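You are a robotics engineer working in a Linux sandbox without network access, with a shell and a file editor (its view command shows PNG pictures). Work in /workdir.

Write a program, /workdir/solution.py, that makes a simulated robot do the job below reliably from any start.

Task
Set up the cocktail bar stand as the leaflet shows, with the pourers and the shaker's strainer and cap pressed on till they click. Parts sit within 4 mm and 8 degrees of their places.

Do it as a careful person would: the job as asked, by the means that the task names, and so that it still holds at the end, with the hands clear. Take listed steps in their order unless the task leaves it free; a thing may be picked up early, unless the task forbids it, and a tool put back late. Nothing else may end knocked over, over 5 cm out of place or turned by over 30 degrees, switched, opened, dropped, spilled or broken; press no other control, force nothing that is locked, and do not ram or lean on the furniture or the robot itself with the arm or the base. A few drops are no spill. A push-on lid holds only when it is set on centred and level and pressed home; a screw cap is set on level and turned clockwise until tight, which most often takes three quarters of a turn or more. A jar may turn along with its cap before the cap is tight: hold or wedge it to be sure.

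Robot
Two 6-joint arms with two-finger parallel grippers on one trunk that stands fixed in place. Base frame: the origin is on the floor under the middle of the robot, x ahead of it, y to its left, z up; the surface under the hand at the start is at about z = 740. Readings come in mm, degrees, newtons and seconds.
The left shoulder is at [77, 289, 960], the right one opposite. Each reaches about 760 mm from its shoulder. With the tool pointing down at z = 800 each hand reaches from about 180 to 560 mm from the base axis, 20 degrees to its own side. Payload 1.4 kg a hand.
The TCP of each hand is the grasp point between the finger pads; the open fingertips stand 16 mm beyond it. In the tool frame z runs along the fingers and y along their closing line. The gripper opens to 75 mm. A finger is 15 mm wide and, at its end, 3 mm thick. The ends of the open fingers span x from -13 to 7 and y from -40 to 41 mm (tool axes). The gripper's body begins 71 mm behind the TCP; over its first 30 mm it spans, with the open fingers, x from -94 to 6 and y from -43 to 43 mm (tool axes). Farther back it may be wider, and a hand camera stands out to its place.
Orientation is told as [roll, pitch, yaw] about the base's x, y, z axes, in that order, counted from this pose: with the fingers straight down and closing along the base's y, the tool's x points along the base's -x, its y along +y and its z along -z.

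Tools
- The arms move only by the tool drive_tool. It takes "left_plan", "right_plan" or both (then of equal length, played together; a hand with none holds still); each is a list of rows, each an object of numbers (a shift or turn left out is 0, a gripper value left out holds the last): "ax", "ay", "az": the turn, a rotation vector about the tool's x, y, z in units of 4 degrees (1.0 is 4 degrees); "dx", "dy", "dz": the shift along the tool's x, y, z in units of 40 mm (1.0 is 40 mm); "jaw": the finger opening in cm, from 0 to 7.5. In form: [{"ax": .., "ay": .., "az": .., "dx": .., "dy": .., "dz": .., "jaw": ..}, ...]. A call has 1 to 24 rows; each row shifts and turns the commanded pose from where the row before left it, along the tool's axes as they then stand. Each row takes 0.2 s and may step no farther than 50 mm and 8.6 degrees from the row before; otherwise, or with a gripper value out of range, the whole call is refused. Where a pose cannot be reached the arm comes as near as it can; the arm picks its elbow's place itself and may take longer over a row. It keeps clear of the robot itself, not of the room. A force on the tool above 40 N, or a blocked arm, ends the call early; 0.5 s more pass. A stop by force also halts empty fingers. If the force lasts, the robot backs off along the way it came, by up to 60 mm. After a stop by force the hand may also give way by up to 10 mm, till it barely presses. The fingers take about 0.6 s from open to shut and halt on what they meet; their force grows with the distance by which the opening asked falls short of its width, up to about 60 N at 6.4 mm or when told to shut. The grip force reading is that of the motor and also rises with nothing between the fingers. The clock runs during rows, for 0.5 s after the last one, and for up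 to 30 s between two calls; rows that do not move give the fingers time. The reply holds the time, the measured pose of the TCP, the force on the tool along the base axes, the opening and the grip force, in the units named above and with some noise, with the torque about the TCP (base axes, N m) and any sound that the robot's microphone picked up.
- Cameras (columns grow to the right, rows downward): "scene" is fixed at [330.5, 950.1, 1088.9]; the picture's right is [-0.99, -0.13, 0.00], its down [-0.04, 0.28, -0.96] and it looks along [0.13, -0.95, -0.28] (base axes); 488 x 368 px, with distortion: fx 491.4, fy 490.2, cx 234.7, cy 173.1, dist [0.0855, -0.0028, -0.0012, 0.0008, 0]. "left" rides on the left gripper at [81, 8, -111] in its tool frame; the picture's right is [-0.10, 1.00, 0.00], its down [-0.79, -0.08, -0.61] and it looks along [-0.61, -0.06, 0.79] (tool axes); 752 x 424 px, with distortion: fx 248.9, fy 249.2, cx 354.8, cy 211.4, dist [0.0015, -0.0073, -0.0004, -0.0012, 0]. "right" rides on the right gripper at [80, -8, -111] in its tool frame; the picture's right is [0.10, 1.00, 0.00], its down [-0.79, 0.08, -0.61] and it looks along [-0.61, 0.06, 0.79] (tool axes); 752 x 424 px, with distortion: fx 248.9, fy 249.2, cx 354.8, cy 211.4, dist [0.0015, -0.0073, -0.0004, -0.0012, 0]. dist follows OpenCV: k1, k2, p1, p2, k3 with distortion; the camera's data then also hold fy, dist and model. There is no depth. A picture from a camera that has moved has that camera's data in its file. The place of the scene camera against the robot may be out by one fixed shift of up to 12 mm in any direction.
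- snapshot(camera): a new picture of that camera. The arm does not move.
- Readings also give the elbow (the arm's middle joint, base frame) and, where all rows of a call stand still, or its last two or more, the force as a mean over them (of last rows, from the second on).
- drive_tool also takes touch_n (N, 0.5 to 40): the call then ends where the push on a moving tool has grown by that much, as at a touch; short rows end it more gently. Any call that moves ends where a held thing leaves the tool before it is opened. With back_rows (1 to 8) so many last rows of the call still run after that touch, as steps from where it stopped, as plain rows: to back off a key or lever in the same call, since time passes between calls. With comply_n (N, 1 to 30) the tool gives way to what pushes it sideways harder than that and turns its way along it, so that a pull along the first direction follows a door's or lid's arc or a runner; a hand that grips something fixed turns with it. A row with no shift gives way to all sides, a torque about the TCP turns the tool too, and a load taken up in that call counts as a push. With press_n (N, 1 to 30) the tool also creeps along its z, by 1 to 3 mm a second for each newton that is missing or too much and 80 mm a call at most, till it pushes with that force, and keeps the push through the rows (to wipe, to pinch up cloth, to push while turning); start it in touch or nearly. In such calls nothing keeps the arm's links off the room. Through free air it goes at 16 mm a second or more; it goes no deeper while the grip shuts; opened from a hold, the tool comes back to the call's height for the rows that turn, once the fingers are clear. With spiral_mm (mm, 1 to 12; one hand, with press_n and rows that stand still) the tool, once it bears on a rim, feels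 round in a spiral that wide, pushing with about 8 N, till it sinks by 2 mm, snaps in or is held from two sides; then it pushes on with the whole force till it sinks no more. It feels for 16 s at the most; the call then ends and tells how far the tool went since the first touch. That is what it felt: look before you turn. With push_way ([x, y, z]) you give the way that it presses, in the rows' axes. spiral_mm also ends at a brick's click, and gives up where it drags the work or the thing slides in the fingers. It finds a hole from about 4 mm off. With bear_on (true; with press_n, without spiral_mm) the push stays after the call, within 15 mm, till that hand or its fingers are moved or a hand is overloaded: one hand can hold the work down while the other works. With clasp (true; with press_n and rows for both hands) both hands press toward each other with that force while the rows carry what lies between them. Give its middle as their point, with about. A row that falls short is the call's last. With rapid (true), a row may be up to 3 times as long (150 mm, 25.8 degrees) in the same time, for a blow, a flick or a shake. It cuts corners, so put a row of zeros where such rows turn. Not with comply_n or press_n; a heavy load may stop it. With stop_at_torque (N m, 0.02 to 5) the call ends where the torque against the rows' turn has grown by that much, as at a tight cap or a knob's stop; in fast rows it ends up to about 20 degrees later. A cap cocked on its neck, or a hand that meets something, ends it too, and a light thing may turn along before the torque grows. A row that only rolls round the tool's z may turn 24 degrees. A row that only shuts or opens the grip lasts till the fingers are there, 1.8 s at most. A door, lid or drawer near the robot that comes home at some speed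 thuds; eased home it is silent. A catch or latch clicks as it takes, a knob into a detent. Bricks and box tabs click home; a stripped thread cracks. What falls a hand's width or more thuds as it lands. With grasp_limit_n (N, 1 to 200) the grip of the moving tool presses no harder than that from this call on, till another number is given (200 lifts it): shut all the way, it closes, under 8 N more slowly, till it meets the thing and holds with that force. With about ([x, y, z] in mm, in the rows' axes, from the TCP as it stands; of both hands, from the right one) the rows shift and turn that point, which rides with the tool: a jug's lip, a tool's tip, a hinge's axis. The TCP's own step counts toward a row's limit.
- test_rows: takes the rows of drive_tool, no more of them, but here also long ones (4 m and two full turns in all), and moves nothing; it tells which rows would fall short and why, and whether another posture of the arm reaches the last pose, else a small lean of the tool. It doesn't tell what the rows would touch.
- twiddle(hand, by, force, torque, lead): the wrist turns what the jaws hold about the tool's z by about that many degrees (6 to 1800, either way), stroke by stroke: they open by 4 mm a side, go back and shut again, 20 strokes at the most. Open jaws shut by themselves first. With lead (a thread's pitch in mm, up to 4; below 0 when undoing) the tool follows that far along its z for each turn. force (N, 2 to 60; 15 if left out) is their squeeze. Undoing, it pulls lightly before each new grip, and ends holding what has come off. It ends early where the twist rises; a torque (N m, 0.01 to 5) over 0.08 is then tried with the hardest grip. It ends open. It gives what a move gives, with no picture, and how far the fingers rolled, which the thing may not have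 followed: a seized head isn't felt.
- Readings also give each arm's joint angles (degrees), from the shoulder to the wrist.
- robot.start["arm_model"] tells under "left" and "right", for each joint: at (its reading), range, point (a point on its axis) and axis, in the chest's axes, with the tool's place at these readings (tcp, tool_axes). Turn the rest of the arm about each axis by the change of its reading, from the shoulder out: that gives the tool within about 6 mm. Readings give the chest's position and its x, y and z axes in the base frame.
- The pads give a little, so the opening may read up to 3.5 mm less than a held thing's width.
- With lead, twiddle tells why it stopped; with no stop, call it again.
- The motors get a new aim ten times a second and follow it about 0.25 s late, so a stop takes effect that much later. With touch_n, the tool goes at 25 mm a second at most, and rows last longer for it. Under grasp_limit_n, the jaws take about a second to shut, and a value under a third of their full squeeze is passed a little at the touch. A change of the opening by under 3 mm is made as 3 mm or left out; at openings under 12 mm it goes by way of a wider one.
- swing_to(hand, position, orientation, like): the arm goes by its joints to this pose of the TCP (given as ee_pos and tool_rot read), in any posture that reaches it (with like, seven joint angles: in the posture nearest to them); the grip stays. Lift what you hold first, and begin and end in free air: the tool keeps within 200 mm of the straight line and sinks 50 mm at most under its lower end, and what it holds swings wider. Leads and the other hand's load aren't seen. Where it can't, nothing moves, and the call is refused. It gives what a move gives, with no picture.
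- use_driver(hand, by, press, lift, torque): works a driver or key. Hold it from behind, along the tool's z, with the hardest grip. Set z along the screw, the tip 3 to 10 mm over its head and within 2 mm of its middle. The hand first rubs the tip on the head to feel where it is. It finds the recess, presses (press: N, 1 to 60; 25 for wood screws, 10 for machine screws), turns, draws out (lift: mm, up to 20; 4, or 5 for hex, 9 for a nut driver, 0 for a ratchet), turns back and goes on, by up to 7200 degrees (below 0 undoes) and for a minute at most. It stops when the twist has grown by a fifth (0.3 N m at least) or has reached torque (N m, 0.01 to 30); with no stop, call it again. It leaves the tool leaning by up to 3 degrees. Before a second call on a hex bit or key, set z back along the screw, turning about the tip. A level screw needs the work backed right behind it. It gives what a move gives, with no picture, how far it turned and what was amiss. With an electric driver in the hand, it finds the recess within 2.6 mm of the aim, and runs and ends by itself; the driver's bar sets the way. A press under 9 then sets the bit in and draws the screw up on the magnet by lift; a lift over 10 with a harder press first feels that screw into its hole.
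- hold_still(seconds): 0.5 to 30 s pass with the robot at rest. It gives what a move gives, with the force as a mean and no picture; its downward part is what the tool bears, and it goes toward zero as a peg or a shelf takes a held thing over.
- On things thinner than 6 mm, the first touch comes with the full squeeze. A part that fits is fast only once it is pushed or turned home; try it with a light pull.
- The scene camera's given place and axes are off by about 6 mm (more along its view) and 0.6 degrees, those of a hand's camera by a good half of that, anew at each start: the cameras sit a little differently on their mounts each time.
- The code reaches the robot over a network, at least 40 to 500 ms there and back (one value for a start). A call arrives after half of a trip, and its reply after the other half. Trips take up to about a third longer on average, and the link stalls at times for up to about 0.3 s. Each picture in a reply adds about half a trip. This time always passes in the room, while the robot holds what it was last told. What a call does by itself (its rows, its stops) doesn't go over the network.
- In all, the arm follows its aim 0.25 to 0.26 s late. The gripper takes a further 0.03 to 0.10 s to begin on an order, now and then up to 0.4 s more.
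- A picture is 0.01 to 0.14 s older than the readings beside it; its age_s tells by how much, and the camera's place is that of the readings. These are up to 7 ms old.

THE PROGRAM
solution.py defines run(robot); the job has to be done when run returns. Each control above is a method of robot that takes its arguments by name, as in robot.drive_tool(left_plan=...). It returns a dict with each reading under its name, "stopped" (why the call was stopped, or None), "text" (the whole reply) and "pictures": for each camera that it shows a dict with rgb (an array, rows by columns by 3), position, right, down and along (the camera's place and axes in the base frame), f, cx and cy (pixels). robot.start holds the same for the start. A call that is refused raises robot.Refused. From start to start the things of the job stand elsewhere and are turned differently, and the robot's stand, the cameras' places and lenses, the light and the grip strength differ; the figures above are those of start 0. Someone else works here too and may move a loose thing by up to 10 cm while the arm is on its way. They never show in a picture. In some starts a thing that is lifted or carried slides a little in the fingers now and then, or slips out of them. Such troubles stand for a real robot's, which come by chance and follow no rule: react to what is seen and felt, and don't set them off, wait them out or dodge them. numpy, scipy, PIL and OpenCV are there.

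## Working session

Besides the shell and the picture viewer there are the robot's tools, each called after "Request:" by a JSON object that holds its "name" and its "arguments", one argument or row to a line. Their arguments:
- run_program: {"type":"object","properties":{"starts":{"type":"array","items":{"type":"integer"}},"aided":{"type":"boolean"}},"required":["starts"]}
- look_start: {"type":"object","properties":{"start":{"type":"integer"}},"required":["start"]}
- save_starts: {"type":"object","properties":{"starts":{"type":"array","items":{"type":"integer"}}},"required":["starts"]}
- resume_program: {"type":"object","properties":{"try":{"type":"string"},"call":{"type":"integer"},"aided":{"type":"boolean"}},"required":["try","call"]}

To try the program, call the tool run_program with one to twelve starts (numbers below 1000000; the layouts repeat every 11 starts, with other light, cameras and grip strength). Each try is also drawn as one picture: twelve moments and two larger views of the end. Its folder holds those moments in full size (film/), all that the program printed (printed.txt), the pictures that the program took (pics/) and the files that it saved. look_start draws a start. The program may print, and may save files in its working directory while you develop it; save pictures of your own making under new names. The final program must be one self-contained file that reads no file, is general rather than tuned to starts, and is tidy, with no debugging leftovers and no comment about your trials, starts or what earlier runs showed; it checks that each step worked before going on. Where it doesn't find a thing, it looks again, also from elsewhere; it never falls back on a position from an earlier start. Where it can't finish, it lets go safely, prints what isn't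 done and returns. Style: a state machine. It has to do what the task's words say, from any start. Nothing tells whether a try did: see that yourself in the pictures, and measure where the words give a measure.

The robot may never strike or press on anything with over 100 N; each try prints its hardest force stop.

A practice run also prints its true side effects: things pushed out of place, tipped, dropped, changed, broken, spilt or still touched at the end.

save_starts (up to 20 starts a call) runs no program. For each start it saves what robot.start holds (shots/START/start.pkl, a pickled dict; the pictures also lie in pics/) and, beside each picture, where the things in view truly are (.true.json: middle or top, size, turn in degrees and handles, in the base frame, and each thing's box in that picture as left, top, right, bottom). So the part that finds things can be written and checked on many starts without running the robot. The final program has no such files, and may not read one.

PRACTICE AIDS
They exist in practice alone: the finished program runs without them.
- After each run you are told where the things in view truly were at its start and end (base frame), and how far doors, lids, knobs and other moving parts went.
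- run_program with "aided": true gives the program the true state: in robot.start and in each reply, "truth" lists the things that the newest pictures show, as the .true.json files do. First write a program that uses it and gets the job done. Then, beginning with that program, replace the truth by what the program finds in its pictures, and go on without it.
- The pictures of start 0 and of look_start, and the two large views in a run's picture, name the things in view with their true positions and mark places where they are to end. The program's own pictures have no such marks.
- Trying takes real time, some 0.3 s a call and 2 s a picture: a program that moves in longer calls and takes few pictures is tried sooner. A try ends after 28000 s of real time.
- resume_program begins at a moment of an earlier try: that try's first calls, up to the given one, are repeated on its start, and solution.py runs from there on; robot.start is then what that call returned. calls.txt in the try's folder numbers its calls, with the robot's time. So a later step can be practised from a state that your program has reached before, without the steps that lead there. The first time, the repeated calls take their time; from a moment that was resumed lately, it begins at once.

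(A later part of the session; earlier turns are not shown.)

```bash
cd /workdir/dev; cat src/i_world.py src/j_handle.py
```

```text
# ---------------------------------------------------------------- what the robot knows of the table

# Tool poses of the left arm (x, y, z, yaw, lean), high above all parts; the right arm's are their mirror images.
PARK = (230, 540, 990, 20, 10)
FIRST_LOOKS = [(420, 520, 960, -20, 12), (560, 230, 965, -25, 25), (440, 300, 950, -75, 0), (440, 120, 960, -10, 12),
               (400, 40, 960, 45, 20), (270, 60, 970, -20, 0), (330, 200, 990, -20, 35), (280, 300, 950, -60, -10)]
OPEN_HAND = hand_balls(75)


def own_pose(side, x, y, z, yaw, lean):
    return np.array([x, SIGN[side] * y, z], float), tool_axes(SIGN[side] * np.radians(yaw), np.radians(lean))


class Part:
    """A part that has been found. `seat` names the step whose place it has taken, and `done` says that it needs no more."""

    def __init__(self, kind, body):
        self.kind, self.body, self.seat, self.done = kind, body, None, False


class World:
    def __init__(self, robot):
        self.stand = Board(STAND_SIZE, STAND_HOLES, STAND_RINGS)
        self.calibration = Calibration(robot.start, self.stand)
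        self.arms = [Arm(robot, side, self.calibration) for side in SIGN]
        self.fixtures, self.parts, self.lost, self.strayed, self.lenses = [], [], [], set(), {}
        self.rack = self.leaflet = self.active = self.area = None

    def solids(self, but=None):
        return self.fixtures + [part.body for part in self.parts if part is not but]

    def seated(self, name):
        return next((part for part in self.parts if part.seat == name), None)

    def obstacles(self, but=None):
        return self.solids(but) + [PLATFORM, TRUNK, *ARM_POSTS]

    def clicks(self):
        return sum(arm.clicks for arm in self.arms)

    def use(self, arm):
        """Only one arm is over the table at a time."""
        if self.active not in (None, arm):
            self.park()
        self.active = arm

    def park(self):
        self.travel(self.active, *own_pose(self.active.side, *PARK), jaw=75)

    def travel(self, arm, tcp, axes, part=None, held=None, jaw=None):
        """Go to a pose by a clear way. `held` is `part` in the tool's frame."""
        self.use(arm)
        if arm.rows > 100:
            with contextlib.suppress(arm.robot.Refused):
                arm.rest()
        balls = hand_balls(min(arm.opening, jaw or 75))
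        if held is not None:
            balls = np.vstack([balls, held.balls()])
        solids = self.obstacles(part)
        rise = self.safe_rise(arm, tcp, axes, solids, balls)
        corners = find_path(arm, arm.joints_for(tcp + rise * UP, axes), solids, balls, held)
        arm.follow(corners, 40 if held is None else 24, jaw)
        if rise:
            arm.feel_down(tcp, axes)

    def safe_rise(self, arm, tcp, axes, solids, balls):
        """How far over a pose the hand is clear of any part that may have been put there meanwhile, as far as the arm reaches."""
        if self.stand.under(tcp) or norm((tcp - arm.pose[0])[:2]) < 40:
            return 0
        rises = np.arange(0, max(TABLE + TIN.length + 16 - (tcp + balls[:, :3] @ axes.T)[:, 2].min(), 1), 8)
        tcp, axes = tcp + rises[:, None] * UP, np.array([axes] * len(rises))
        joints = arm.joints_for(tcp, axes)
        room = np.minimum(joint_room(joints), clearance(solids, arm.side, joints, tcp, axes, balls)[0])
        return rises[np.minimum.accumulate(room) > min(room[0], 3) - .5].max(initial=0)

    # ------------------------------------------------------------ looking

    def fit_stand(self, view, but=None, held=None):
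        """How the stand, with the parts that are seated on it, lies in a view."""
        riders = [part.body for part in self.parts if part.seat and part is not but]
        others = [solid for solid in self.solids(but)[1:] if solid not in riders]
        if held is not None:
            others.append(held.carried(*self.calibration.tool(view.side, view.joints)))
        return self.calibration.fit_stand(view, riders, others)

    def move_stand(self, x, y, yaw):
        origin, axes = self.stand.origin, self.stand.axes
        self.stand.put(x, y, yaw)
        for part in self.parts:
            if part.seat:
                part.body = part.body.moved(self.stand.axes @ axes.T, self.stand.origin - origin, origin)

    def follow_stand(self, views, but=None, held=None):
        """Move the stand, with its parts, if the views show it clearly better elsewhere. Tells whether they do."""
        def fits():
            return np.array([np.r_[twist, found] for twist, _, found in (self.fit_stand(view, but, held) for view in views)])

        origin, level, yaw = self.stand.origin, self.stand.origin[2], self.stand.yaw
        before, grid = fits()[:, 6].mean(), floor_grid([(middle - 300, middle + 300) for middle in origin[:2]])
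        self.move_stand(*place_board(Board(STAND_SIZE, STAND_HOLES, STAND_RINGS), grid, overhead(views, grid, [(level, None)])[level, None],
                                     norm((grid - origin)[..., :2]) < 120, yaw + np.radians(np.arange(-21, 22, 1.5))))
        rough = fits()
        twist = np.average(rough[:, :6], axis=0, weights=rough[:, 6] ** 3 + 1e-9)
        self.move_stand(*(self.stand.origin + twist[3:])[:2], self.stand.yaw + twist[2])
        moved = fits()[:, 6].mean() > 1.2 * before + .06 and norm(self.stand.origin - origin) + 150 * abs(self.stand.yaw - yaw) > 6
        say('    follow stand', moved, round(before, 2), fits()[:, 6].mean().round(2), self.stand.origin - origin, round(57.3 * (self.stand.yaw - yaw), 1))  #dbg
        if not moved:
            self.move_stand(*origin[:2], yaw)
        return moved

    def viewpoints(self, targets, count, earlier=(), distances=(190, 280), height=30, sides=None):
        """Arms and tool poses that together show the target points best, given the earlier views."""
        choices = []
        for arm in self.arms:
            aim = targets[RNG.integers(len(targets), size=1500)]
            yaw = np.arctan2(*(aim - arm_base(arm.side)).T[1::-1]) + RNG.uniform(-1.9, 1.9, len(aim))
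            axes = tool_axes(yaw, RNG.uniform(-.2, .8, len(aim)))
            eye = aim - RNG.uniform(*distances, (len(aim), 1)) * (axes @ unit(np.array([-.27, 0, 1])))
            place, mount = self.calibration.mount[arm.side]
            tcp = eye - axes @ place
            joints = arm.joints_for(tcp, axes)
            good = np.flatnonzero((joint_room(joints) > 4) & (tcp[:, 2] > TABLE + height) & (sides is None or sides(eye)))[:250]
            gaps, heights = clearance(self.obstacles(), arm.side, joints[good], tcp[good], axes[good], OPEN_HAND)
            good = good[(gaps > 30) & (heights > height)]
            good = good[~hidden_by(self.solids(), eye[good], aim[good] + 32 * unit(eye - aim)[good])]
            for k in good:
                lens = self.lenses[arm.side]
                lens.eye, lens.axes = eye[k], axes[k] @ mount
                choices.append((arm, tcp[k], axes[k], eye[k], view_weight(lens, targets)))
        if not choices:
            return []
        eyes, weights = np.array([choice[3] for choice in choices]), np.array([choice[4] for choice in choices])
        cover = sum((view_weight(view, targets) for view in earlier), np.full(len(targets), .5))
        worth, chosen = np.array([1 + .2 * (choice[0] is self.active) for choice in choices]), []
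        for _ in range(count):
            best = (worth * (1 / cover - 1 / (cover + weights)).sum(1)).argmax()
            chosen.append(choices[best][:3])
            cover = cover + weights[best]
            worth *= np.minimum(norm(eyes - eyes[best]) / 120, 1)
        return sorted(chosen, key=lambda choice: (choice[0] is not self.active, choice[0].side, choice[1][1] * -SIGN[choice[0].side]))

    def look_at(self, targets, count, **options):
        views = []
        for arm, tcp, axes in self.viewpoints(targets, count, **options):
            with contextlib.suppress(OutOfReach):
                self.travel(arm, tcp, axes, jaw=75)
                views.append(arm.look())
        return views

    def calibrate(self, views):
        """Learn from each view that shows the stand, beginning with those that show it best."""
        def shown(view):
            points = self.stand.edges(view.eye)[0]
            return (view.shows(points) / norm(points - view.eye)).sum()

        rest = sorted(views, key=shown, reverse=True)
        for _ in range(2):
            for view in list(rest):
                self.calibration.pose_view(view)
                twist, information, found = self.fit_stand(view)
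                if found > .4:
                    self.calibration.add(view, twist, information)
                    self.calibration.update(3 if len(self.calibration.sightings[view.side]) < 3 else 1)
                    rest.remove(view)
                view.cache.clear()
        self.calibration.update()
        for view in views:
            self.calibration.pose_view(view)

    def survey(self, scatter):
        """Learn the arms' errors, and find the stand, the rack, the leaflet and the parts."""
        views = []
        self.use(self.arms[1])
        for arm in self.arms:
            arm.rest()
        for arm in self.arms:
            for pose in FIRST_LOOKS + scatter * RNG.uniform(-1, 1, np.shape(FIRST_LOOKS)) * [1, 2, 0, .5, .2]:
                self.travel(arm, *own_pose(arm.side, *pose), jaw=75)
                views.append(arm.look())
            self.calibration.fit_mount(views[-len(FIRST_LOOKS):])
            for view in views[-len(FIRST_LOOKS):]:
                view.mask_hand(*self.calibration.mount[arm.side])
                self.calibration.pose_view(view)
            self.lenses[arm.side] = copy.copy(views[-1])
        self.calibration.guess_stand(views)
        self.calibrate(views)
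        if min(map(len, self.calibration.sightings.values())) < 3:
            raise Trouble('the stand was not found')
        self.rack, self.leaflet = find_rack(views, self.stand), find_leaflet(views, self.stand)
        self.fixtures = [self.stand, self.rack, self.leaflet, *find_bystanders(views, self.stand)]
        x, y, _ = self.stand.origin
        self.area = (x - 330, 800), (y - 620, y + 620)
        more = self.look_at(self.free_cells(self.area, 24), 14, earlier=views, distances=(280, 350), height=165)
        self.calibrate(more)
        self.find([Posture(kind, kind.lies) for kind in KINDS.values()], views + more, self.area, 1.5)
        self.lost = [(kind, None) for kind in KINDS.values() if self.missing(kind)]

    def lose(self, part):
        """The part is not where it was thought to be."""
        self.parts.remove(part)
        self.lost.append((part.kind, part.body.middle))
        self.strayed.add(part.kind)

    def could_be_at(self, place):
        """The loose parts that may have been moved from the table to this place."""
        return [part for part in self.parts if not part.seat and part.kind.floor == TABLE
                and not part.body.lies and norm((part.body.middle - place)[:2]) < 170]

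    def search(self, kind, near):
        """Look for a missing part, however it rests: near where it last was, and then all over the table."""
        areas, views, missing = [(self.area, 14)], [], self.missing(kind)
        if near is not None:
            areas[:0] = [([(middle - reach, middle + reach) for middle in near[:2]], count) for reach, count in ((130, 5), (270, 7))]
        postures = [Posture(kind, lying, board, .9 if kind in self.strayed else .4)
                    for board in (None, self.stand, self.rack) for lying in (False, True)
                    if lying or kind.shape.stands or not (board or kind.lies)]
        for area, count in areas:
            cells = self.free_cells(area, 24)
            if len(cells) and self.missing(kind) >= max(missing, 1):
                height = 165 if kind.floor > TABLE else 110
                views += self.look_at(cells, count, earlier=views, distances=(height + 90, height + 170), height=height)
                for view in views[-count:]: keep(view, 'search_' + kind.name, area=area)  #dbg
                self.find(postures, views, area, np.inf)

    def free_cells(self, area, step):
        """Points just over the table in front of the leaflet."""
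        cells = np.mgrid[slice(*area[0], step), slice(*area[1], step), TABLE + 15:TABLE + 16].reshape(3, -1).T
        reach = np.min([norm(cells - arm_base(side)) for side in SIGN], axis=0)
        return cells[(reach < 740) & (self.leaflet.local(cells)[:, 2] > 10 - 200 * (np.abs(self.leaflet.local(cells)[:, 1]) > 220))]

    def missing(self, kind):
        return kind.count - sum(part.kind is kind for part in self.parts)

    def has_room(self, kind, body):
        """Whether a part can be there without being inside something else. The leaflet's pale border mimics a lying stirrer."""
        balls, (_, sideways, ahead) = body.balls()[:, :3], self.leaflet.local(body.middle)
        solids = [solid for solid in self.solids() if body.lies or kind.floor == TABLE or solid is not self.rack]
        return ((ahead > 28 * (kind.shape is STIRRER) or abs(sideways) > 220)
                and all(solid.distance(balls).min() > -3 and body.distance(solid.middle) > 0 for solid in solids))

    def look_closely(self, kind, body):
        views = []
        for distances in ((180, 270), (260, 400)):
            if len(views) < 3:
                views += self.look_at(body.at(kind.heights[-1:]), 3 - len(views), distances=distances, height=110)
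        return views

    def find(self, postures, views, area, trusted):
        """Add the missing parts that the views show. One that scores less than `trusted` must be borne out by close views."""
        candidates, refuted = find_parts(views, postures, area, self.solids()), []
        while candidates:
            score, kind, body = candidates.pop(0)
            if score < .35 or not self.missing(kind) or refuted.count(kind) > 2 or not self.has_room(kind, body):
                continue
            say('  candidate', kind.name, body.middle, body.axis, round(score, 2), truth(kind, body))  #dbg
            if score < trusted:
                rivals = [other for other in candidates if other[1] is kind and norm(other[2].middle - body.middle) < kind.shape.length / 2 + 10]
                candidates = [other for other in candidates if not any(other is rival for rival in rivals)]
                close = self.look_closely(kind, body)
                bodies = [body] + [other[2] for other in rivals[:8] if other[0] > .6 * score and self.has_room(*other[1:])]
                bodies += other_ways(body) if body.lies and kind.shape.stands else []
                score, body = max((confirm(close, kind, body, self.solids()) for body in bodies), key=lambda fit: fit[0])
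                say('  confirmed', round(score, 2), body.middle, body.axis, truth(kind, body))  #dbg
            if score > .33 and self.has_room(kind, body):
                self.parts.append(Part(kind, find_label(views, body, self.solids()) if kind.shape is BOTTLE else body))
            else:
                refuted.append(kind)


# ---------------------------------------------------------------- close looks

PADS = np.array([-3., 0., 7.])


def spot_check(world, part, view, slack):
    """The resting part as a close view shows it; None unless it is there within `slack` mm."""
    height, spread = part.kind.heights[-1], resting_spread(part.body)
    ray = unit(part.body.at(height) - view.eye)
    # A level view cannot tell how far off the part is.
    spread[3:5, 3:5] -= spread[3, 3] * np.outer(ray[:2], ray[:2]) * np.clip(.95 - 4 * ray[2] ** 2, 0, 1)
    seen, _, found = sight(view, part.kind, part.body, world.solids(part), spread)
    return seen if found and norm(seen.at(height) - part.body.at(height)) < slack else None


def from_hand(arm, view):
    """The same picture, posed in the tool's frame."""
    view = view.like(view.rgb)
    view.eye, view.axes = arm.calibration.mount[arm.side]
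    return view


def refit_held(world, part, held, view, proof):
    """Where a part sits in the hand, in the tool's frame. It is taken to have slid if that fits `proof` times as well."""
    arm, solids = world.active, world.solids(part)
    own, (tcp, axes) = from_hand(arm, view), arm.calibration.tool(arm.side, view.joints)
    masked = copy.copy(own)
    masked.free, masked.cache = view.free, {}

    def hidden(points):
        return behind_hand(view.opening, own.eye, points) | hidden_by(solids, view.eye, tcp + points @ axes.T)

    def fit(start, spread):
        body, _, found = fit_body(own, start, spread, PADS, hidden)
        return found * (.15 + max(masked.colour_fill(body, part.kind.colour, 1), 0)), body

    down, spread = np.r_[0, 0, 0, unit(-axes[2] * [1, 0, 1])], spread_along(np.eye(3), [.015, .02, .015], [1.8, .5, 1.8])
    score, body = fit(held, spread)
    say('    in hand', round(score, 3))  #dbg
    if proof:
        slid = max((fit(held.moved(shift=slide * down[3:]), spread + 4 * np.outer(down, down)) for slide in range(-15, 36, 5) if slide),
                   key=lambda fit: fit[0])
        if slid[0] > proof * score:
            say('  SLID', round(slid[0] / (score + 1e-6), 2), slid[1].middle - body.middle)  #dbg
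            body = slid[1]
    return body


def tip_stations(world, arm, part, held, axes):
    """Three places of the TCP, apart from each other, where the camera sees a held pin's tip against the bare stand."""
    stand, eye = world.stand, axes @ arm.calibration.mount[arm.side][0]
    rays = unit(held.at([0, -8, 12, 24]) @ axes.T - eye)
    along, back = np.mgrid[-150:151:10, 40:101:15].reshape(2, -1, 1)
    tcp = stand.origin - 62 * stand.axes[:, 0] + along * stand.axes[:, 1] - back * rays[0] - axes @ held.foot
    axes = np.array([axes] * len(tcp))
    joints = arm.joints_for(tcp, axes)
    good = joint_room(joints) > 1.5
    tcp, back, eyes = tcp[good], back[good, 0], tcp[good] + eye
    gaps, _ = clearance(world.obstacles(part), arm.side, joints[good], tcp, axes[good], np.vstack([hand_balls(arm.opening), held.balls()]))
    grounds = eyes[:, None] + rays * ((stand.origin[2] - eyes[:, 2:]) / rays[:, 2])[..., None]
    clutter = hidden_by(world.solids(part)[1:], np.repeat(eyes, len(rays), axis=0), grounds.reshape(-1, 3), 8).reshape(-1, len(rays))
    costs = (clutter | ~stand.under(grounds)).sum(1) + (18 - gaps).clip(0) - back / 60 + norm(tcp - arm.pose[0]) / 120
    stations = []
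    while len(stations) < 3 and (costs < 12).any():
        stations.append(tcp[costs.argmin()])
        costs = costs + 99 * (norm(grounds[:, 0] - grounds[costs.argmin(), 0]) < 9)
    return sorted(stations, key=lambda station: station[1])


def refit_tip(arm, held, views):
    """A held pin, swung about its head to where its rod ends. The rod must show bright against the dark stand."""
    eye, length = arm.calibration.mount[arm.side][0], (PADS - held.foot) @ held.axis
    head, width = held.at(length), held.shape.radius_at(20) + 1.4
    side = unit(np.cross(held.axis, eye - head))
    heights, offsets = np.mgrid[-34:46:.5, -12:12:.2]
    places = held.at(heights) + (offsets * (1 - heights / length))[..., None] * side

    def ridge(view):
        left, middle, right = (cv2.blur(np.log(sample(view.contrast(), view.project(places + shift * side))[..., 0] + .05), (5, 3))
                               for shift in (-width, 0, width))
        return (middle - np.maximum(left, right)).clip(-.05, .25)

    total = np.cumsum(np.median([ridge(from_hand(arm, view)) for view in views], axis=0), axis=0)
    ends = np.arange(16, len(total) - 44)
    score = (total[ends + 44] - total[ends]) / 44 + (total[ends + 16] - 2 * total[ends] + total[ends - 16]) / 16
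    score -= .03 * np.hypot(heights[ends] / 12, offsets[ends] / 6)
    row, column = np.unravel_index(score.argmax(), score.shape)
    say('    tip score', round(score.max(), 2))  #dbg
    if score.max() < .06:
        return held
    ray = unit(places[ends[row], column] - eye)
    nearest = (head - eye) @ ray
    tip = eye + ray * (nearest + np.sqrt(max(length ** 2 + nearest ** 2 - norm(head - eye) ** 2, 0)))
    return held.moved(turn(np.cross(held.axis, unit(head - tip))), 0, head)


def sight_label(world, part):
    """The bottle, facing as close views of its label's edges show."""
    body = part.body
    outs = heading(np.array([-LABEL_REACH, LABEL_REACH])) @ body.axes.T

    def sides(eyes):
        toward = unit(eyes - body.middle)
        return (toward @ outs.T).max(1) > .8 * np.sqrt(1 - (toward @ body.axis) ** 2).clip(.55)

    views = world.look_at(body.at(LABEL_HEIGHTS.mean()) + body.shape.radius * outs, 2, distances=(170, 260), height=70, sides=sides)
    for view in views:
        seen = spot_check(world, part, view, 10) or body
        view.eye = view.eye + body.middle - seen.middle
        say('    label view', ang(find_label([view], body, world.solids(part), 4).axes @ body.axes.T))  #dbg
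    return find_label(views, body, world.solids(part), 4) if views else body


def find_place(world, part, spot, held, view):
    """The body that the held part will be in its socket, where this view shows that."""
    twist, _, found = world.fit_stand(view, part, held)
    shift = (twist[3:] + np.cross(twist[:3], spot.body.foot - world.stand.origin)) * (found > .15)
    say('    stand', shift, round(found, 2))  #dbg
    if found < .3 and world.follow_stand([view], part, held):
        raise Trouble('the stand has been moved')
    if spot.rim:
        rim = spot.rim.moved(shift=shift)
        others = [held.carried(*world.calibration.tool(view.side, view.joints))]
        others += [solid for solid in world.solids(part) if solid is not spot.rim]
        top = rim.at(rim.shape.length)
        seen, _, found = fit_body(view, rim, spread_along(np.eye(3), [.005] * 3, [1.2, 1.2, .2]), top,
                                  lambda points: hidden_by(others, view.eye, points), (2, 1.2))
        say('    rim', seen.at(rim.shape.length) - top, round(found, 2))  #dbg
        shift = shift + (seen.at(rim.shape.length) - top) * (found > .2)
    return spot.body.moved(shift=shift)


def square_up(world, view):
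    """Pose a view anew, so that it shows the stand in its known place."""
    twist, _, found = world.fit_stand(view)
    if found > .2:
        back = turn(-twist[:3])
        view.eye, view.axes = world.stand.origin + back @ (view.eye - world.stand.origin - twist[3:]), back @ view.axes
    return found > .2
```

```bash
cd /workdir/dev; cat src/b_shapes.py src/g_room.py
```

```text
# ---------------------------------------------------------------- the things (mm)

TABLE = 740.


class Board:
    """A wooden block with round holes; its origin is the middle of its top, x to its back."""

    def __init__(self, size, holes, rings=()):
        self.half, self.thickness, self.holes, self.rings = np.array(size[:2]) / 2, size[2], holes, rings
        self.origin, self.axes, self.yaw, self.reach = np.zeros(3), np.eye(3), 0., norm(np.r_[self.half, self.thickness])

    @property
    def middle(self):
        return self.origin

    def put(self, x, y, yaw, floor=TABLE):
        self.origin, self.axes, self.yaw = np.array([x, y, floor + self.thickness]), turn(yaw * UP), yaw
        return self

    def under(self, points):
        return (np.abs(self.local(points)[..., :2]) < self.half).all(-1)

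    def local(self, points):
        return (points - self.origin) @ self.axes

    def hole(self, name):
        return self.origin + self.axes @ [*self.holes[name][:2], 0.]

    def distance(self, points):
        outside = np.abs(self.local(points) + [0, 0, self.thickness / 2]) - [*self.half, self.thickness / 2]
        return norm(np.maximum(outside, 0)) + np.minimum(outside.max(-1), 0)

    def edges(self, eye):
        """Points on the edges that can be seen from `eye`, and the edges' directions."""
        points, ways = [], []
        for u, v, radius in (*self.holes.values(), *self.rings):
            out = heading(np.linspace(0, 2 * np.pi, int(8 + 1.3 * radius), endpoint=False))
            points.append([u, v, 0] + radius * out)
            ways.append(np.cross(UP, out))
        for k, sign in ((0, 1), (0, -1), (1, 1), (1, -1)):
            way = np.eye(3)[1 - k]
            line = sign * self.half[k] * np.eye(3)[k] + np.arange(5 - self.half[1 - k], self.half[1 - k], 10)[:, None] * way
            facing = sign * self.local(eye)[k] > self.half[k] + 20
            for drop in (0, self.thickness)[:1 + facing]:
                points.append(line - drop * UP)
                ways.append(way + 0 * line)
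        return self.origin + np.vstack(points) @ self.axes.T, np.vstack(ways) @ self.axes.T


PICK_HOLES = {f'pick {k + 1}': (-39.8, 136.7 - 34.17 * k, 2.25) for k in range(4)}
STAND_SIZE = (150, 320, 30)
STAND_HOLES = {'orange': (36, 122.8, 20.45), 'green': (36, 58.6, 20.45), 'red': (36, -5.6, 20.45),
               'muddler': (38, -59.8, 12.2), 'tin': (34, -119.8, 24.5), 'jar': (-38, -23.5, 24.5),
               'jigger': (-42, -125.8, 16.6), 'stirrer': (-39.8, -77.9, 3.), **PICK_HOLES}
COLLAR_WIDTH, COLLAR_HEIGHT = 3.15, 2.
STAND_RINGS = [(u, v, radius + COLLAR_WIDTH) for u, v, radius in STAND_HOLES.values() if radius < 5]
RACK_SIZE = (92, 240, 24)
RACK_HOLES = dict(enumerate([(25.5, -80, 12.2), (25.5, -13.5, 3.), (25.5, 95.5, 2.25), (25.5, 48, 2.25), (-26, -56, 2.25),
                             (-26, -100, 2.25), (-26, 95.5, 5.7), (-26, 43.5, 5.7), (-26, -8, 5.7)]))
LEAFLET_SIZE, LEAFLET_LEAN = (300, 420, 20), np.radians(28)

# A finger in tool axes: its back edge (x, z), and its thickness at the front face (z, y).
FINGER_FRONT = 6.
FINGER_BACK = np.array([(-5, 16), (-8.5, 12), (-14, 6), (-19, 0), (-26, -8), (-32.5, -16), (-40, -23), (-85, -71)])
FINGER_THICKNESS = np.array([(16, 2.5), (8, 4), (0, 5.4), (-10, 7.1), (-22, 11.8), (-48, 22.5), (-56, 25), (-71, 25)])


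def finger_back(z):
    return np.interp(-z, -FINGER_BACK[:, 1], FINGER_BACK[:, 0])


def finger_thickness(z):
    return np.interp(-z, -FINGER_THICKNESS[:, 0], FINGER_THICKNESS[:, 1])


def finger_edges(opening):
    """The open fingers' outline as the hand's camera sees it, in tool axes."""
    points, ways = [], []
    for sign in (1, -1):
        gap = opening / 2
        low, high = np.arange(14., -22, -2), np.arange(14., -46, -2)
        lines = [np.c_[finger_back(low), sign * (gap + .05 * np.maximum(-low, 0)), low],
                 np.c_[FINGER_FRONT + 0 * high, sign * (gap + finger_thickness(high)), high]]
        lines += [np.array([[FINGER_FRONT, sign * (gap + y), 16.] for y in np.linspace(.9, 1.6, 8)]),
                  np.array([[x, sign * gap, 16.] for x in (4, 2, 0, -2, -4)])]
        points += lines
        ways += [unit(np.gradient(line, axis=0)) for line in lines]
    return np.vstack(points), np.vstack(ways)


def hand_outline(opening):
    """Convex pieces of the hand (corners in tool axes) that hide the room from its camera."""
    pieces = [np.array([(x, y, z) for x in (8, -94) for y in (-44, 44) for z in (-64, -110)], float)]
    for sign in (1, -1):
        for heights in ((16, 0, -16), (-16, -40, -71)):
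            pieces.append(np.array([(x, sign * (opening / 2 + y), z) for z in heights
                                    for x in (FINGER_FRONT, finger_back(z)) for y in (0, finger_thickness(z))]))
        pieces.append(np.array([(x, sign * (opening / 2 + y), z) for x in (8, -40) for y in (-36, 27) for z in (-56, -71)]))
    return pieces


def behind_hand(opening, eye, points, margin=.6):
    """Which of the points the hand hides from `eye`, all in tool axes."""
    hidden = np.zeros(len(points), bool)
    for piece in hand_outline(opening):
        faces = ConvexHull(piece).equations
        start, end = faces[:, :3] @ eye + faces[:, 3] - margin, points @ faces[:, :3].T + faces[:, 3] - margin
        crossing = start / (start - end + 1e-9)
        enter, leave = np.where(start > 0, crossing, 0).max(1), np.where(end > 0, crossing, 1).min(1)
        hidden |= (enter < leave) & ~((start > 0) & (end > 0)).any(1)
    return hidden


def hand_balls(*openings):
    """Balls (x, y, z, radius) in tool axes that fill the fingers at each opening, the gripper's body and the camera."""
    balls, faces = [], [(sign, opening / 2) for sign in (1, -1) for opening in openings]
    for z in (14.7, 9, 3, -4, -12, -22, -34, -47, -60):
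        radius = finger_thickness(z) / 2
        count = int((FINGER_FRONT - finger_back(z)) / max(6, 2 * radius)) + 2
        balls += [(x, sign * (face + radius), z, radius) for sign, face in faces
                  for x in np.linspace(FINGER_FRONT - radius, finger_back(z) + radius, count)]
    balls += [(-94, sign * (face + 10), -66, 12) for sign, face in faces]
    balls += [(x, y, -82, 17) for x in (-8, -44, -80) for y in (-30, 0, 30)]
    balls += [(-44, 0, z, 32) for z in (-115, -145, -175)] + [(x, 0, -121, 10) for x in range(0, 71, 14)]
    balls += [(88, y, -120.5, 14) for y in (-7, 7)]
    return np.array(balls, float)


def arc(height, radius, half_length, half_width, first, last):
    """Profile points (height, radius) on an ellipse, by angle from its bottom."""
    angles = np.radians(np.linspace(first, last, int(abs(last - first) / 7.5) + 1))
    return list(zip(height - half_length * np.cos(angles), radius + half_width * np.sin(angles)))


class Shape:
    """A turned part: its profile as (height, radius) from the foot up, and the circles that show on it."""

    def __init__(self, profile, rings=()):
        self.profile, self.rings = np.array(profile, float), rings
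        self.length, self.radius = self.profile.max(0)
        self.stands = bool(self.profile[0, 1] > 10)
        steps = np.diff(self.profile, axis=0)
        counts = np.ceil(norm(steps) / 2).astype(int)
        self.samples = np.vstack([start + step * (np.arange(n)[:, None] + .5) / n
                                  for start, step, n in zip(self.profile, steps, counts)])
        self.slopes = np.repeat(unit(steps), counts, axis=0)

    def radius_at(self, height):
        return np.interp(height, *self.profile.T)


class Body:
    """A shape with its foot at `foot`, standing along `axis` and facing `front`."""

    def __init__(self, shape, foot, axis=UP, front=(-1., .01, .01)):
        self.shape, self.foot, self.axis = shape, np.array(foot, float), np.array(axis, float)
        side = unit(np.cross(self.axis, front))
        self.front = np.cross(side, self.axis)
        self.axes = np.column_stack([self.front, side, self.axis])
        self.middle, self.reach = self.at(shape.length / 2), np.hypot(shape.length / 2, shape.radius)
        self.lies = bool(self.axis[2] < .7)

    def at(self, height):
        return self.foot + np.asarray(height, float)[..., None] * self.axis

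    def moved(self, rotation=np.eye(3), shift=0., pivot=0.):
        return Body(self.shape, rotation @ (self.foot - pivot) + pivot + shift, rotation @ self.axis, rotation @ self.front)

    def twisted(self, twist, pivot):
        return self.moved(turn(twist[:3]), twist[3:], pivot)

    def seen_from(self, tcp, axes):
        """The same body, told in a tool's frame."""
        return self.moved(axes.T, -tcp, tcp)

    def carried(self, tcp, axes):
        """A body that is told in a tool's frame, as it is in the room."""
        return self.moved(axes, tcp)

    def balls(self):
        """Small balls (x, y, z, radius) that line the surface."""
        balls = []
        for height in np.linspace(2, self.shape.length - 2, int(self.shape.length / 14) + 2):
            radius = max(self.shape.radius_at(height + np.array([-4, 0, 4])).max() - 2, 0)
            out = heading(np.linspace(0, 2 * np.pi, int(radius / 2.5) + (4 if radius > 1 else 1), endpoint=False))
            balls.append(np.c_[self.at(height) + radius * out @ self.axes.T, 2 + 0 * out[:, 0]])
        return np.vstack(balls)

    def distance(self, points):
        height = (points - self.foot) @ self.axis
        out = norm(points - self.at(height))
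        inner = height.clip(0, self.shape.length)
        sideways, endways = out - self.shape.radius_at(inner), np.abs(height - self.shape.length / 2) - self.shape.length / 2
        return np.hypot(sideways.clip(0), endways.clip(0)) + np.maximum(sideways, endways).clip(None, 0)

    def edges(self, eye):
        """Points on the outline seen from `eye` and on the rings, with the edges' directions."""
        level = (eye - self.foot) @ self.axis
        toward = eye - self.at(level)
        away, toward = norm(toward), unit(toward)
        side = np.cross(self.axis, toward)
        (height, radius), (rise, flare) = self.shape.samples.T, self.shape.slopes.T
        cos = (radius - flare / np.maximum(rise, 1e-6) * (height - level)) / max(away, 1e-6)
        rim = np.abs(cos) < 1
        points, ways = [], []
        for sign in (1, -1):
            out = cos[rim, None] * toward + sign * np.sqrt(1 - cos[rim, None] ** 2) * side
            points.append(self.at(height[rim]) + radius[rim, None] * out)
            ways.append(unit(np.cross(rise[rim, None] * out - flare[rim, None] * self.axis, points[-1] - eye)))
        for height, radius in self.shape.rings:
            angle = np.linspace(0, 2 * np.pi, int(8 + 2.5 * radius), endpoint=False)[:, None]
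            out = np.cos(angle) * toward + np.sin(angle) * side
            points.append(self.at(height) + radius * out)
            ways.append(np.cross(self.axis, out))
        points, ways = np.vstack(points), np.vstack(ways)
        seen = ~hidden_by([self], eye, points, -.25)
        return points[seen], ways[seen]


def hidden_by(solids, eye, points, margin=.7):
    """Which of the points lie behind one of the solids."""
    hidden = np.zeros(len(points), bool)
    way = unit(eye - points)
    for solid in solids:
        middle, reach, limit = solid.middle, solid.reach + 1, -1. if isinstance(solid, Board) else margin
        nearest = dot(middle - points, way)
        near = ~hidden & (nearest > -reach) & (norm(points + nearest[:, None] * way - middle) < reach)
        if near.any():
            first = np.maximum(nearest[near] - reach, 0)[:, None]
            steps = first + (nearest[near, None] + reach - first) * np.linspace(.1, 1, 40) ** 1.5
            hidden[near] = solid.distance(points[near, None] + steps[..., None] * way[near, None]).min(1) < limit
    return hidden


BOTTLE = Shape([(0, 19.8), *arc(54, 0, 23, 19.8, 90, 150), (76, 8.9), (79, 8.7), (87.4, 8.7), (88.4, 9.7), (94, 9.7), (95, 9)],
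               [(0, 19.8), (95, 6), (94.3, 9.7)])
LABEL_HEIGHTS, GLASS_HEIGHTS, LABEL_REACH = np.arange(26, 53, 2), (17, 19, 58, 60, 62), np.radians(72)
JAR = Shape([(0, 23.8), (54.3, 23.8), (56.6, 23.2), (66.5, 23.2), (67.5, 22.4)], [(0, 23.8), (56.6, 23.2), (67, 22.4)])
JIGGER = Shape([(0, 15.6), (20, 16.3), (49.7, 21)], [(0, 15.6), (49.7, 21)])
TIN = Shape([(0, 23.8), (99.6, 27.7)], [(0, 23.8), (99.6, 26.2)])
STRAINER = Shape([(0, 29.9), *arc(11, 10, 19, 19.9, 90, 165), (31, 14), (45, 14)], [(0, 29.9), (31, 14), (45, 14)])
CAP = Shape([(0, 17), (21.8, 17), (24, 15)], [(0, 17), (24, 15)])
POURER = Shape([(0, 4.8), (11.2, 5), (11.3, 9.8), (23, 9.8), (29.5, 3.2), (45, 1.9)],
               [(0, 4.8), (11.2, 5), (11.3, 9.8), (23, 9.8), (45, 1.9)])
MUDDLER = Shape([(0, 12), (25, 12), (50, 8), (80, 7.2), (100, 8.6), (125, 11), (132, 11), (138, 9.5), (142, 6.5)],
                [(0, 12), (142, 6.5)])
STIRRER = Shape([(0, 1), (2, 2.5), (133, 2.5), *arc(141, 0, 8, 8, 22.5, 180)])
PICK = Shape([(0, .2), (6, 1.6), (69.5, 1.6), *arc(80, 0, 10.5, 7, 15, 180)])

# Colours as the two contrasts with the table's colour (see View.contrast), and their spreads.
COLOURS = {'red': (1.2, .27, .4, .25), 'orange': (.75, .65, .22, .22), 'green': (-.85, 0, .35, .3),
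           'brass': (.2, .62, .15, .18), 'olive': (-.35, .42, .2, .2), 'walnut': (.45, .36, .14, .14),
           'steel': (-.18, -.26, .09, .14), 'paper': (-.2, -.35, .1, .15), 'pine': (-.04, .16, .06, .08)}


class Kind:
    """A kind of part: its shape, the heights on it that show its colour, and the score of a sure find."""

    def __init__(self, name, shape, colour, heights, sure, count=1, floor=TABLE, lies=False, rim=0):
        self.name, self.shape, self.colour, self.heights, self.sure = name, shape, colour, heights, sure
        self.count, self.floor, self.lies, self.rim = count, floor, lies, rim

    def resting(self, lying, floor, yaw=0.):
        """The part on a floor, over the origin: upright, or on its side with its top toward the heading `yaw`."""
        if not lying:
            return Body(self.shape, floor * UP)
        height, radius = self.shape.profile.T
        slopes = np.linspace(-.4, .4, 81)
        lifts = (radius + slopes[:, None] * (.45 * self.shape.length - height)).max(1)
        slope = slopes[lifts.argmin()]
        axis = unit(heading(np.float64(yaw)) + slope * UP)
        foot = (floor + lifts.min()) * UP - .45 * self.shape.length * axis
        return Body(self.shape, foot - (foot + np.mean(self.heights) * axis) * [1, 1, 0], axis)


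RACK_FLOOR = 744.
KINDS = {kind.name: kind for kind in (
    *(Kind(colour, BOTTLE, colour, (20, 62, 82), .25) for colour in ('orange', 'green', 'red')),
    Kind('jar', JAR, 'brass', (58, 68), .3),
    Kind('tin', TIN, 'steel', (100,), .25, rim=27),
    Kind('strainer', STRAINER, 'steel', (30, 45), .22, rim=14),
    Kind('jigger', JIGGER, 'steel', (50,), .28, rim=20.5),
    Kind('cap', CAP, 'steel', (24,), .25, rim=14.5),
    Kind('muddler', MUDDLER, 'walnut', (45, 90, 132), .25, floor=RACK_FLOOR),
    Kind('stirrer', STIRRER, 'steel', (141,), .2, floor=RACK_FLOOR),
    Kind('pick', PICK, 'olive', (79,), .14, count=4, floor=RACK_FLOOR),
    Kind('pourer', POURER, 'brass', (18,), .14, count=3, lies=True))}


# ---------------------------------------------------------------- keeping clear

# The robot's own body, with the margin that the robot keeps from it.
PLATFORM = Board((400, 862, 92), {}).put(-28, 0, 0, floor=777)
ARM_POSTS = [Body(Shape([(0, 65), (290, 65)]), arm_base(side) - 105 * UP) for side in SIGN]
TRUNK = Body(Shape([(0, 130), (600, 130)]), [-120, 0, 800])
FAR = 40.


def clearance(solids, side, joints, tcp, axes, balls):
    """For each pose, the least distance (up to FAR) from the hand's balls to the solids, and to the table."""
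    links = forward(side, joints)[2][:, 1:]
    centres = np.concatenate([tcp[:, None] + balls[:, :3] @ axes.transpose(0, 2, 1), links], 1)
    radii = np.r_[balls[:, 3], 48, 42]
    gaps = np.full(len(tcp), FAR)
    for solid in solids:
        pose, ball = np.nonzero(((centres - solid.middle) ** 2).sum(-1) < (solid.reach + FAR + radii) ** 2)
        np.minimum.at(gaps, pose, solid.distance(centres[pose, ball]) - radii[ball])
    return gaps, (centres[..., 2] - radii).min(1) - TABLE


def find_path(arm, goal, solids, balls, held=None):
    """Corners of a joint path that keeps clear, with a margin that grows away from its ends."""
    if not joint_room(goal) > -1:
        raise OutOfReach(f'a place is out of the {arm.side} arm\'s reach')
    ends = np.array([arm.read, goal])
    end_tcp, end_axes = arm.tool(ends)
    end_gaps, end_heights = clearance(solids, arm.side, ends, end_tcp, end_axes, balls)
    cruise = np.clip(end_heights.min() - 5, 115, 165)

    def cost(paths):
        share = np.linspace(0, 1, 36 // (paths.shape[1] - 1) + 1)[1:, None]
        joints = (paths[:, :-1, None] * (1 - share) + paths[:, 1:, None] * share).reshape(-1, 6)
        tcp, axes = arm.tool(joints)
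        gaps, heights = clearance(solids, arm.side, joints, tcp, axes, balls)
        away = tcp[:, None] - end_tcp
        short = ((end_gaps - 1 + .25 * norm(away)).min(1).clip(None, 30) - gaps).clip(0)
        # Away from its ends a path also clears a part that may have been moved since it was seen.
        short += .4 * ((end_heights - 2 + .8 * norm(away[..., :2])).min(1).clip(None, cruise) - heights).clip(0)
        if held is not None:
            short += 100 * ((end_axes @ held.axis)[:, 2].min() - .1 - (axes @ held.axis)[:, 2]).clip(0)
        short = short.reshape(len(paths), -1)
        return short.max(1) + short.mean(1), norm(np.diff(paths, axis=1) * [1, 1, 1, .5, .5, .3]).sum(1)

    best, (least, _) = ends, cost(ends[None])
    least = least[0]
    mean, spread = np.array([[0, 0, 60., 0]] * 2), np.array([[40, 40, 50, .15]] * 2)
    for _ in range(6):
        if least < 1:
            break
        offsets = mean + spread * RNG.normal(size=(50, 2, 4))
        axes = turn((offsets[..., 3:] * end_axes[:, :, 1]).reshape(-1, 3)).reshape(-1, 2, 3, 3) @ end_axes
        corners = arm.joints_for(end_tcp + offsets[..., :3], axes)
        good = joint_room(corners).min(1) > 2
        if not good.any():
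            mean, spread = .7 * mean, 1.2 * spread
            continue
        paths = np.array([[ends[0], *pair, ends[1]] for pair in corners[good]])
        short, length = cost(paths)
        order = np.argsort(short + length)
        if short[order[0]] < least:
            best, least = paths[order[0]], short[order[0]]
        mean = offsets[good][order[:5]].mean(0)
    if least > 12:
        raise OutOfReach(f'no clear way for the {arm.side} arm')
    return best[1:]
```

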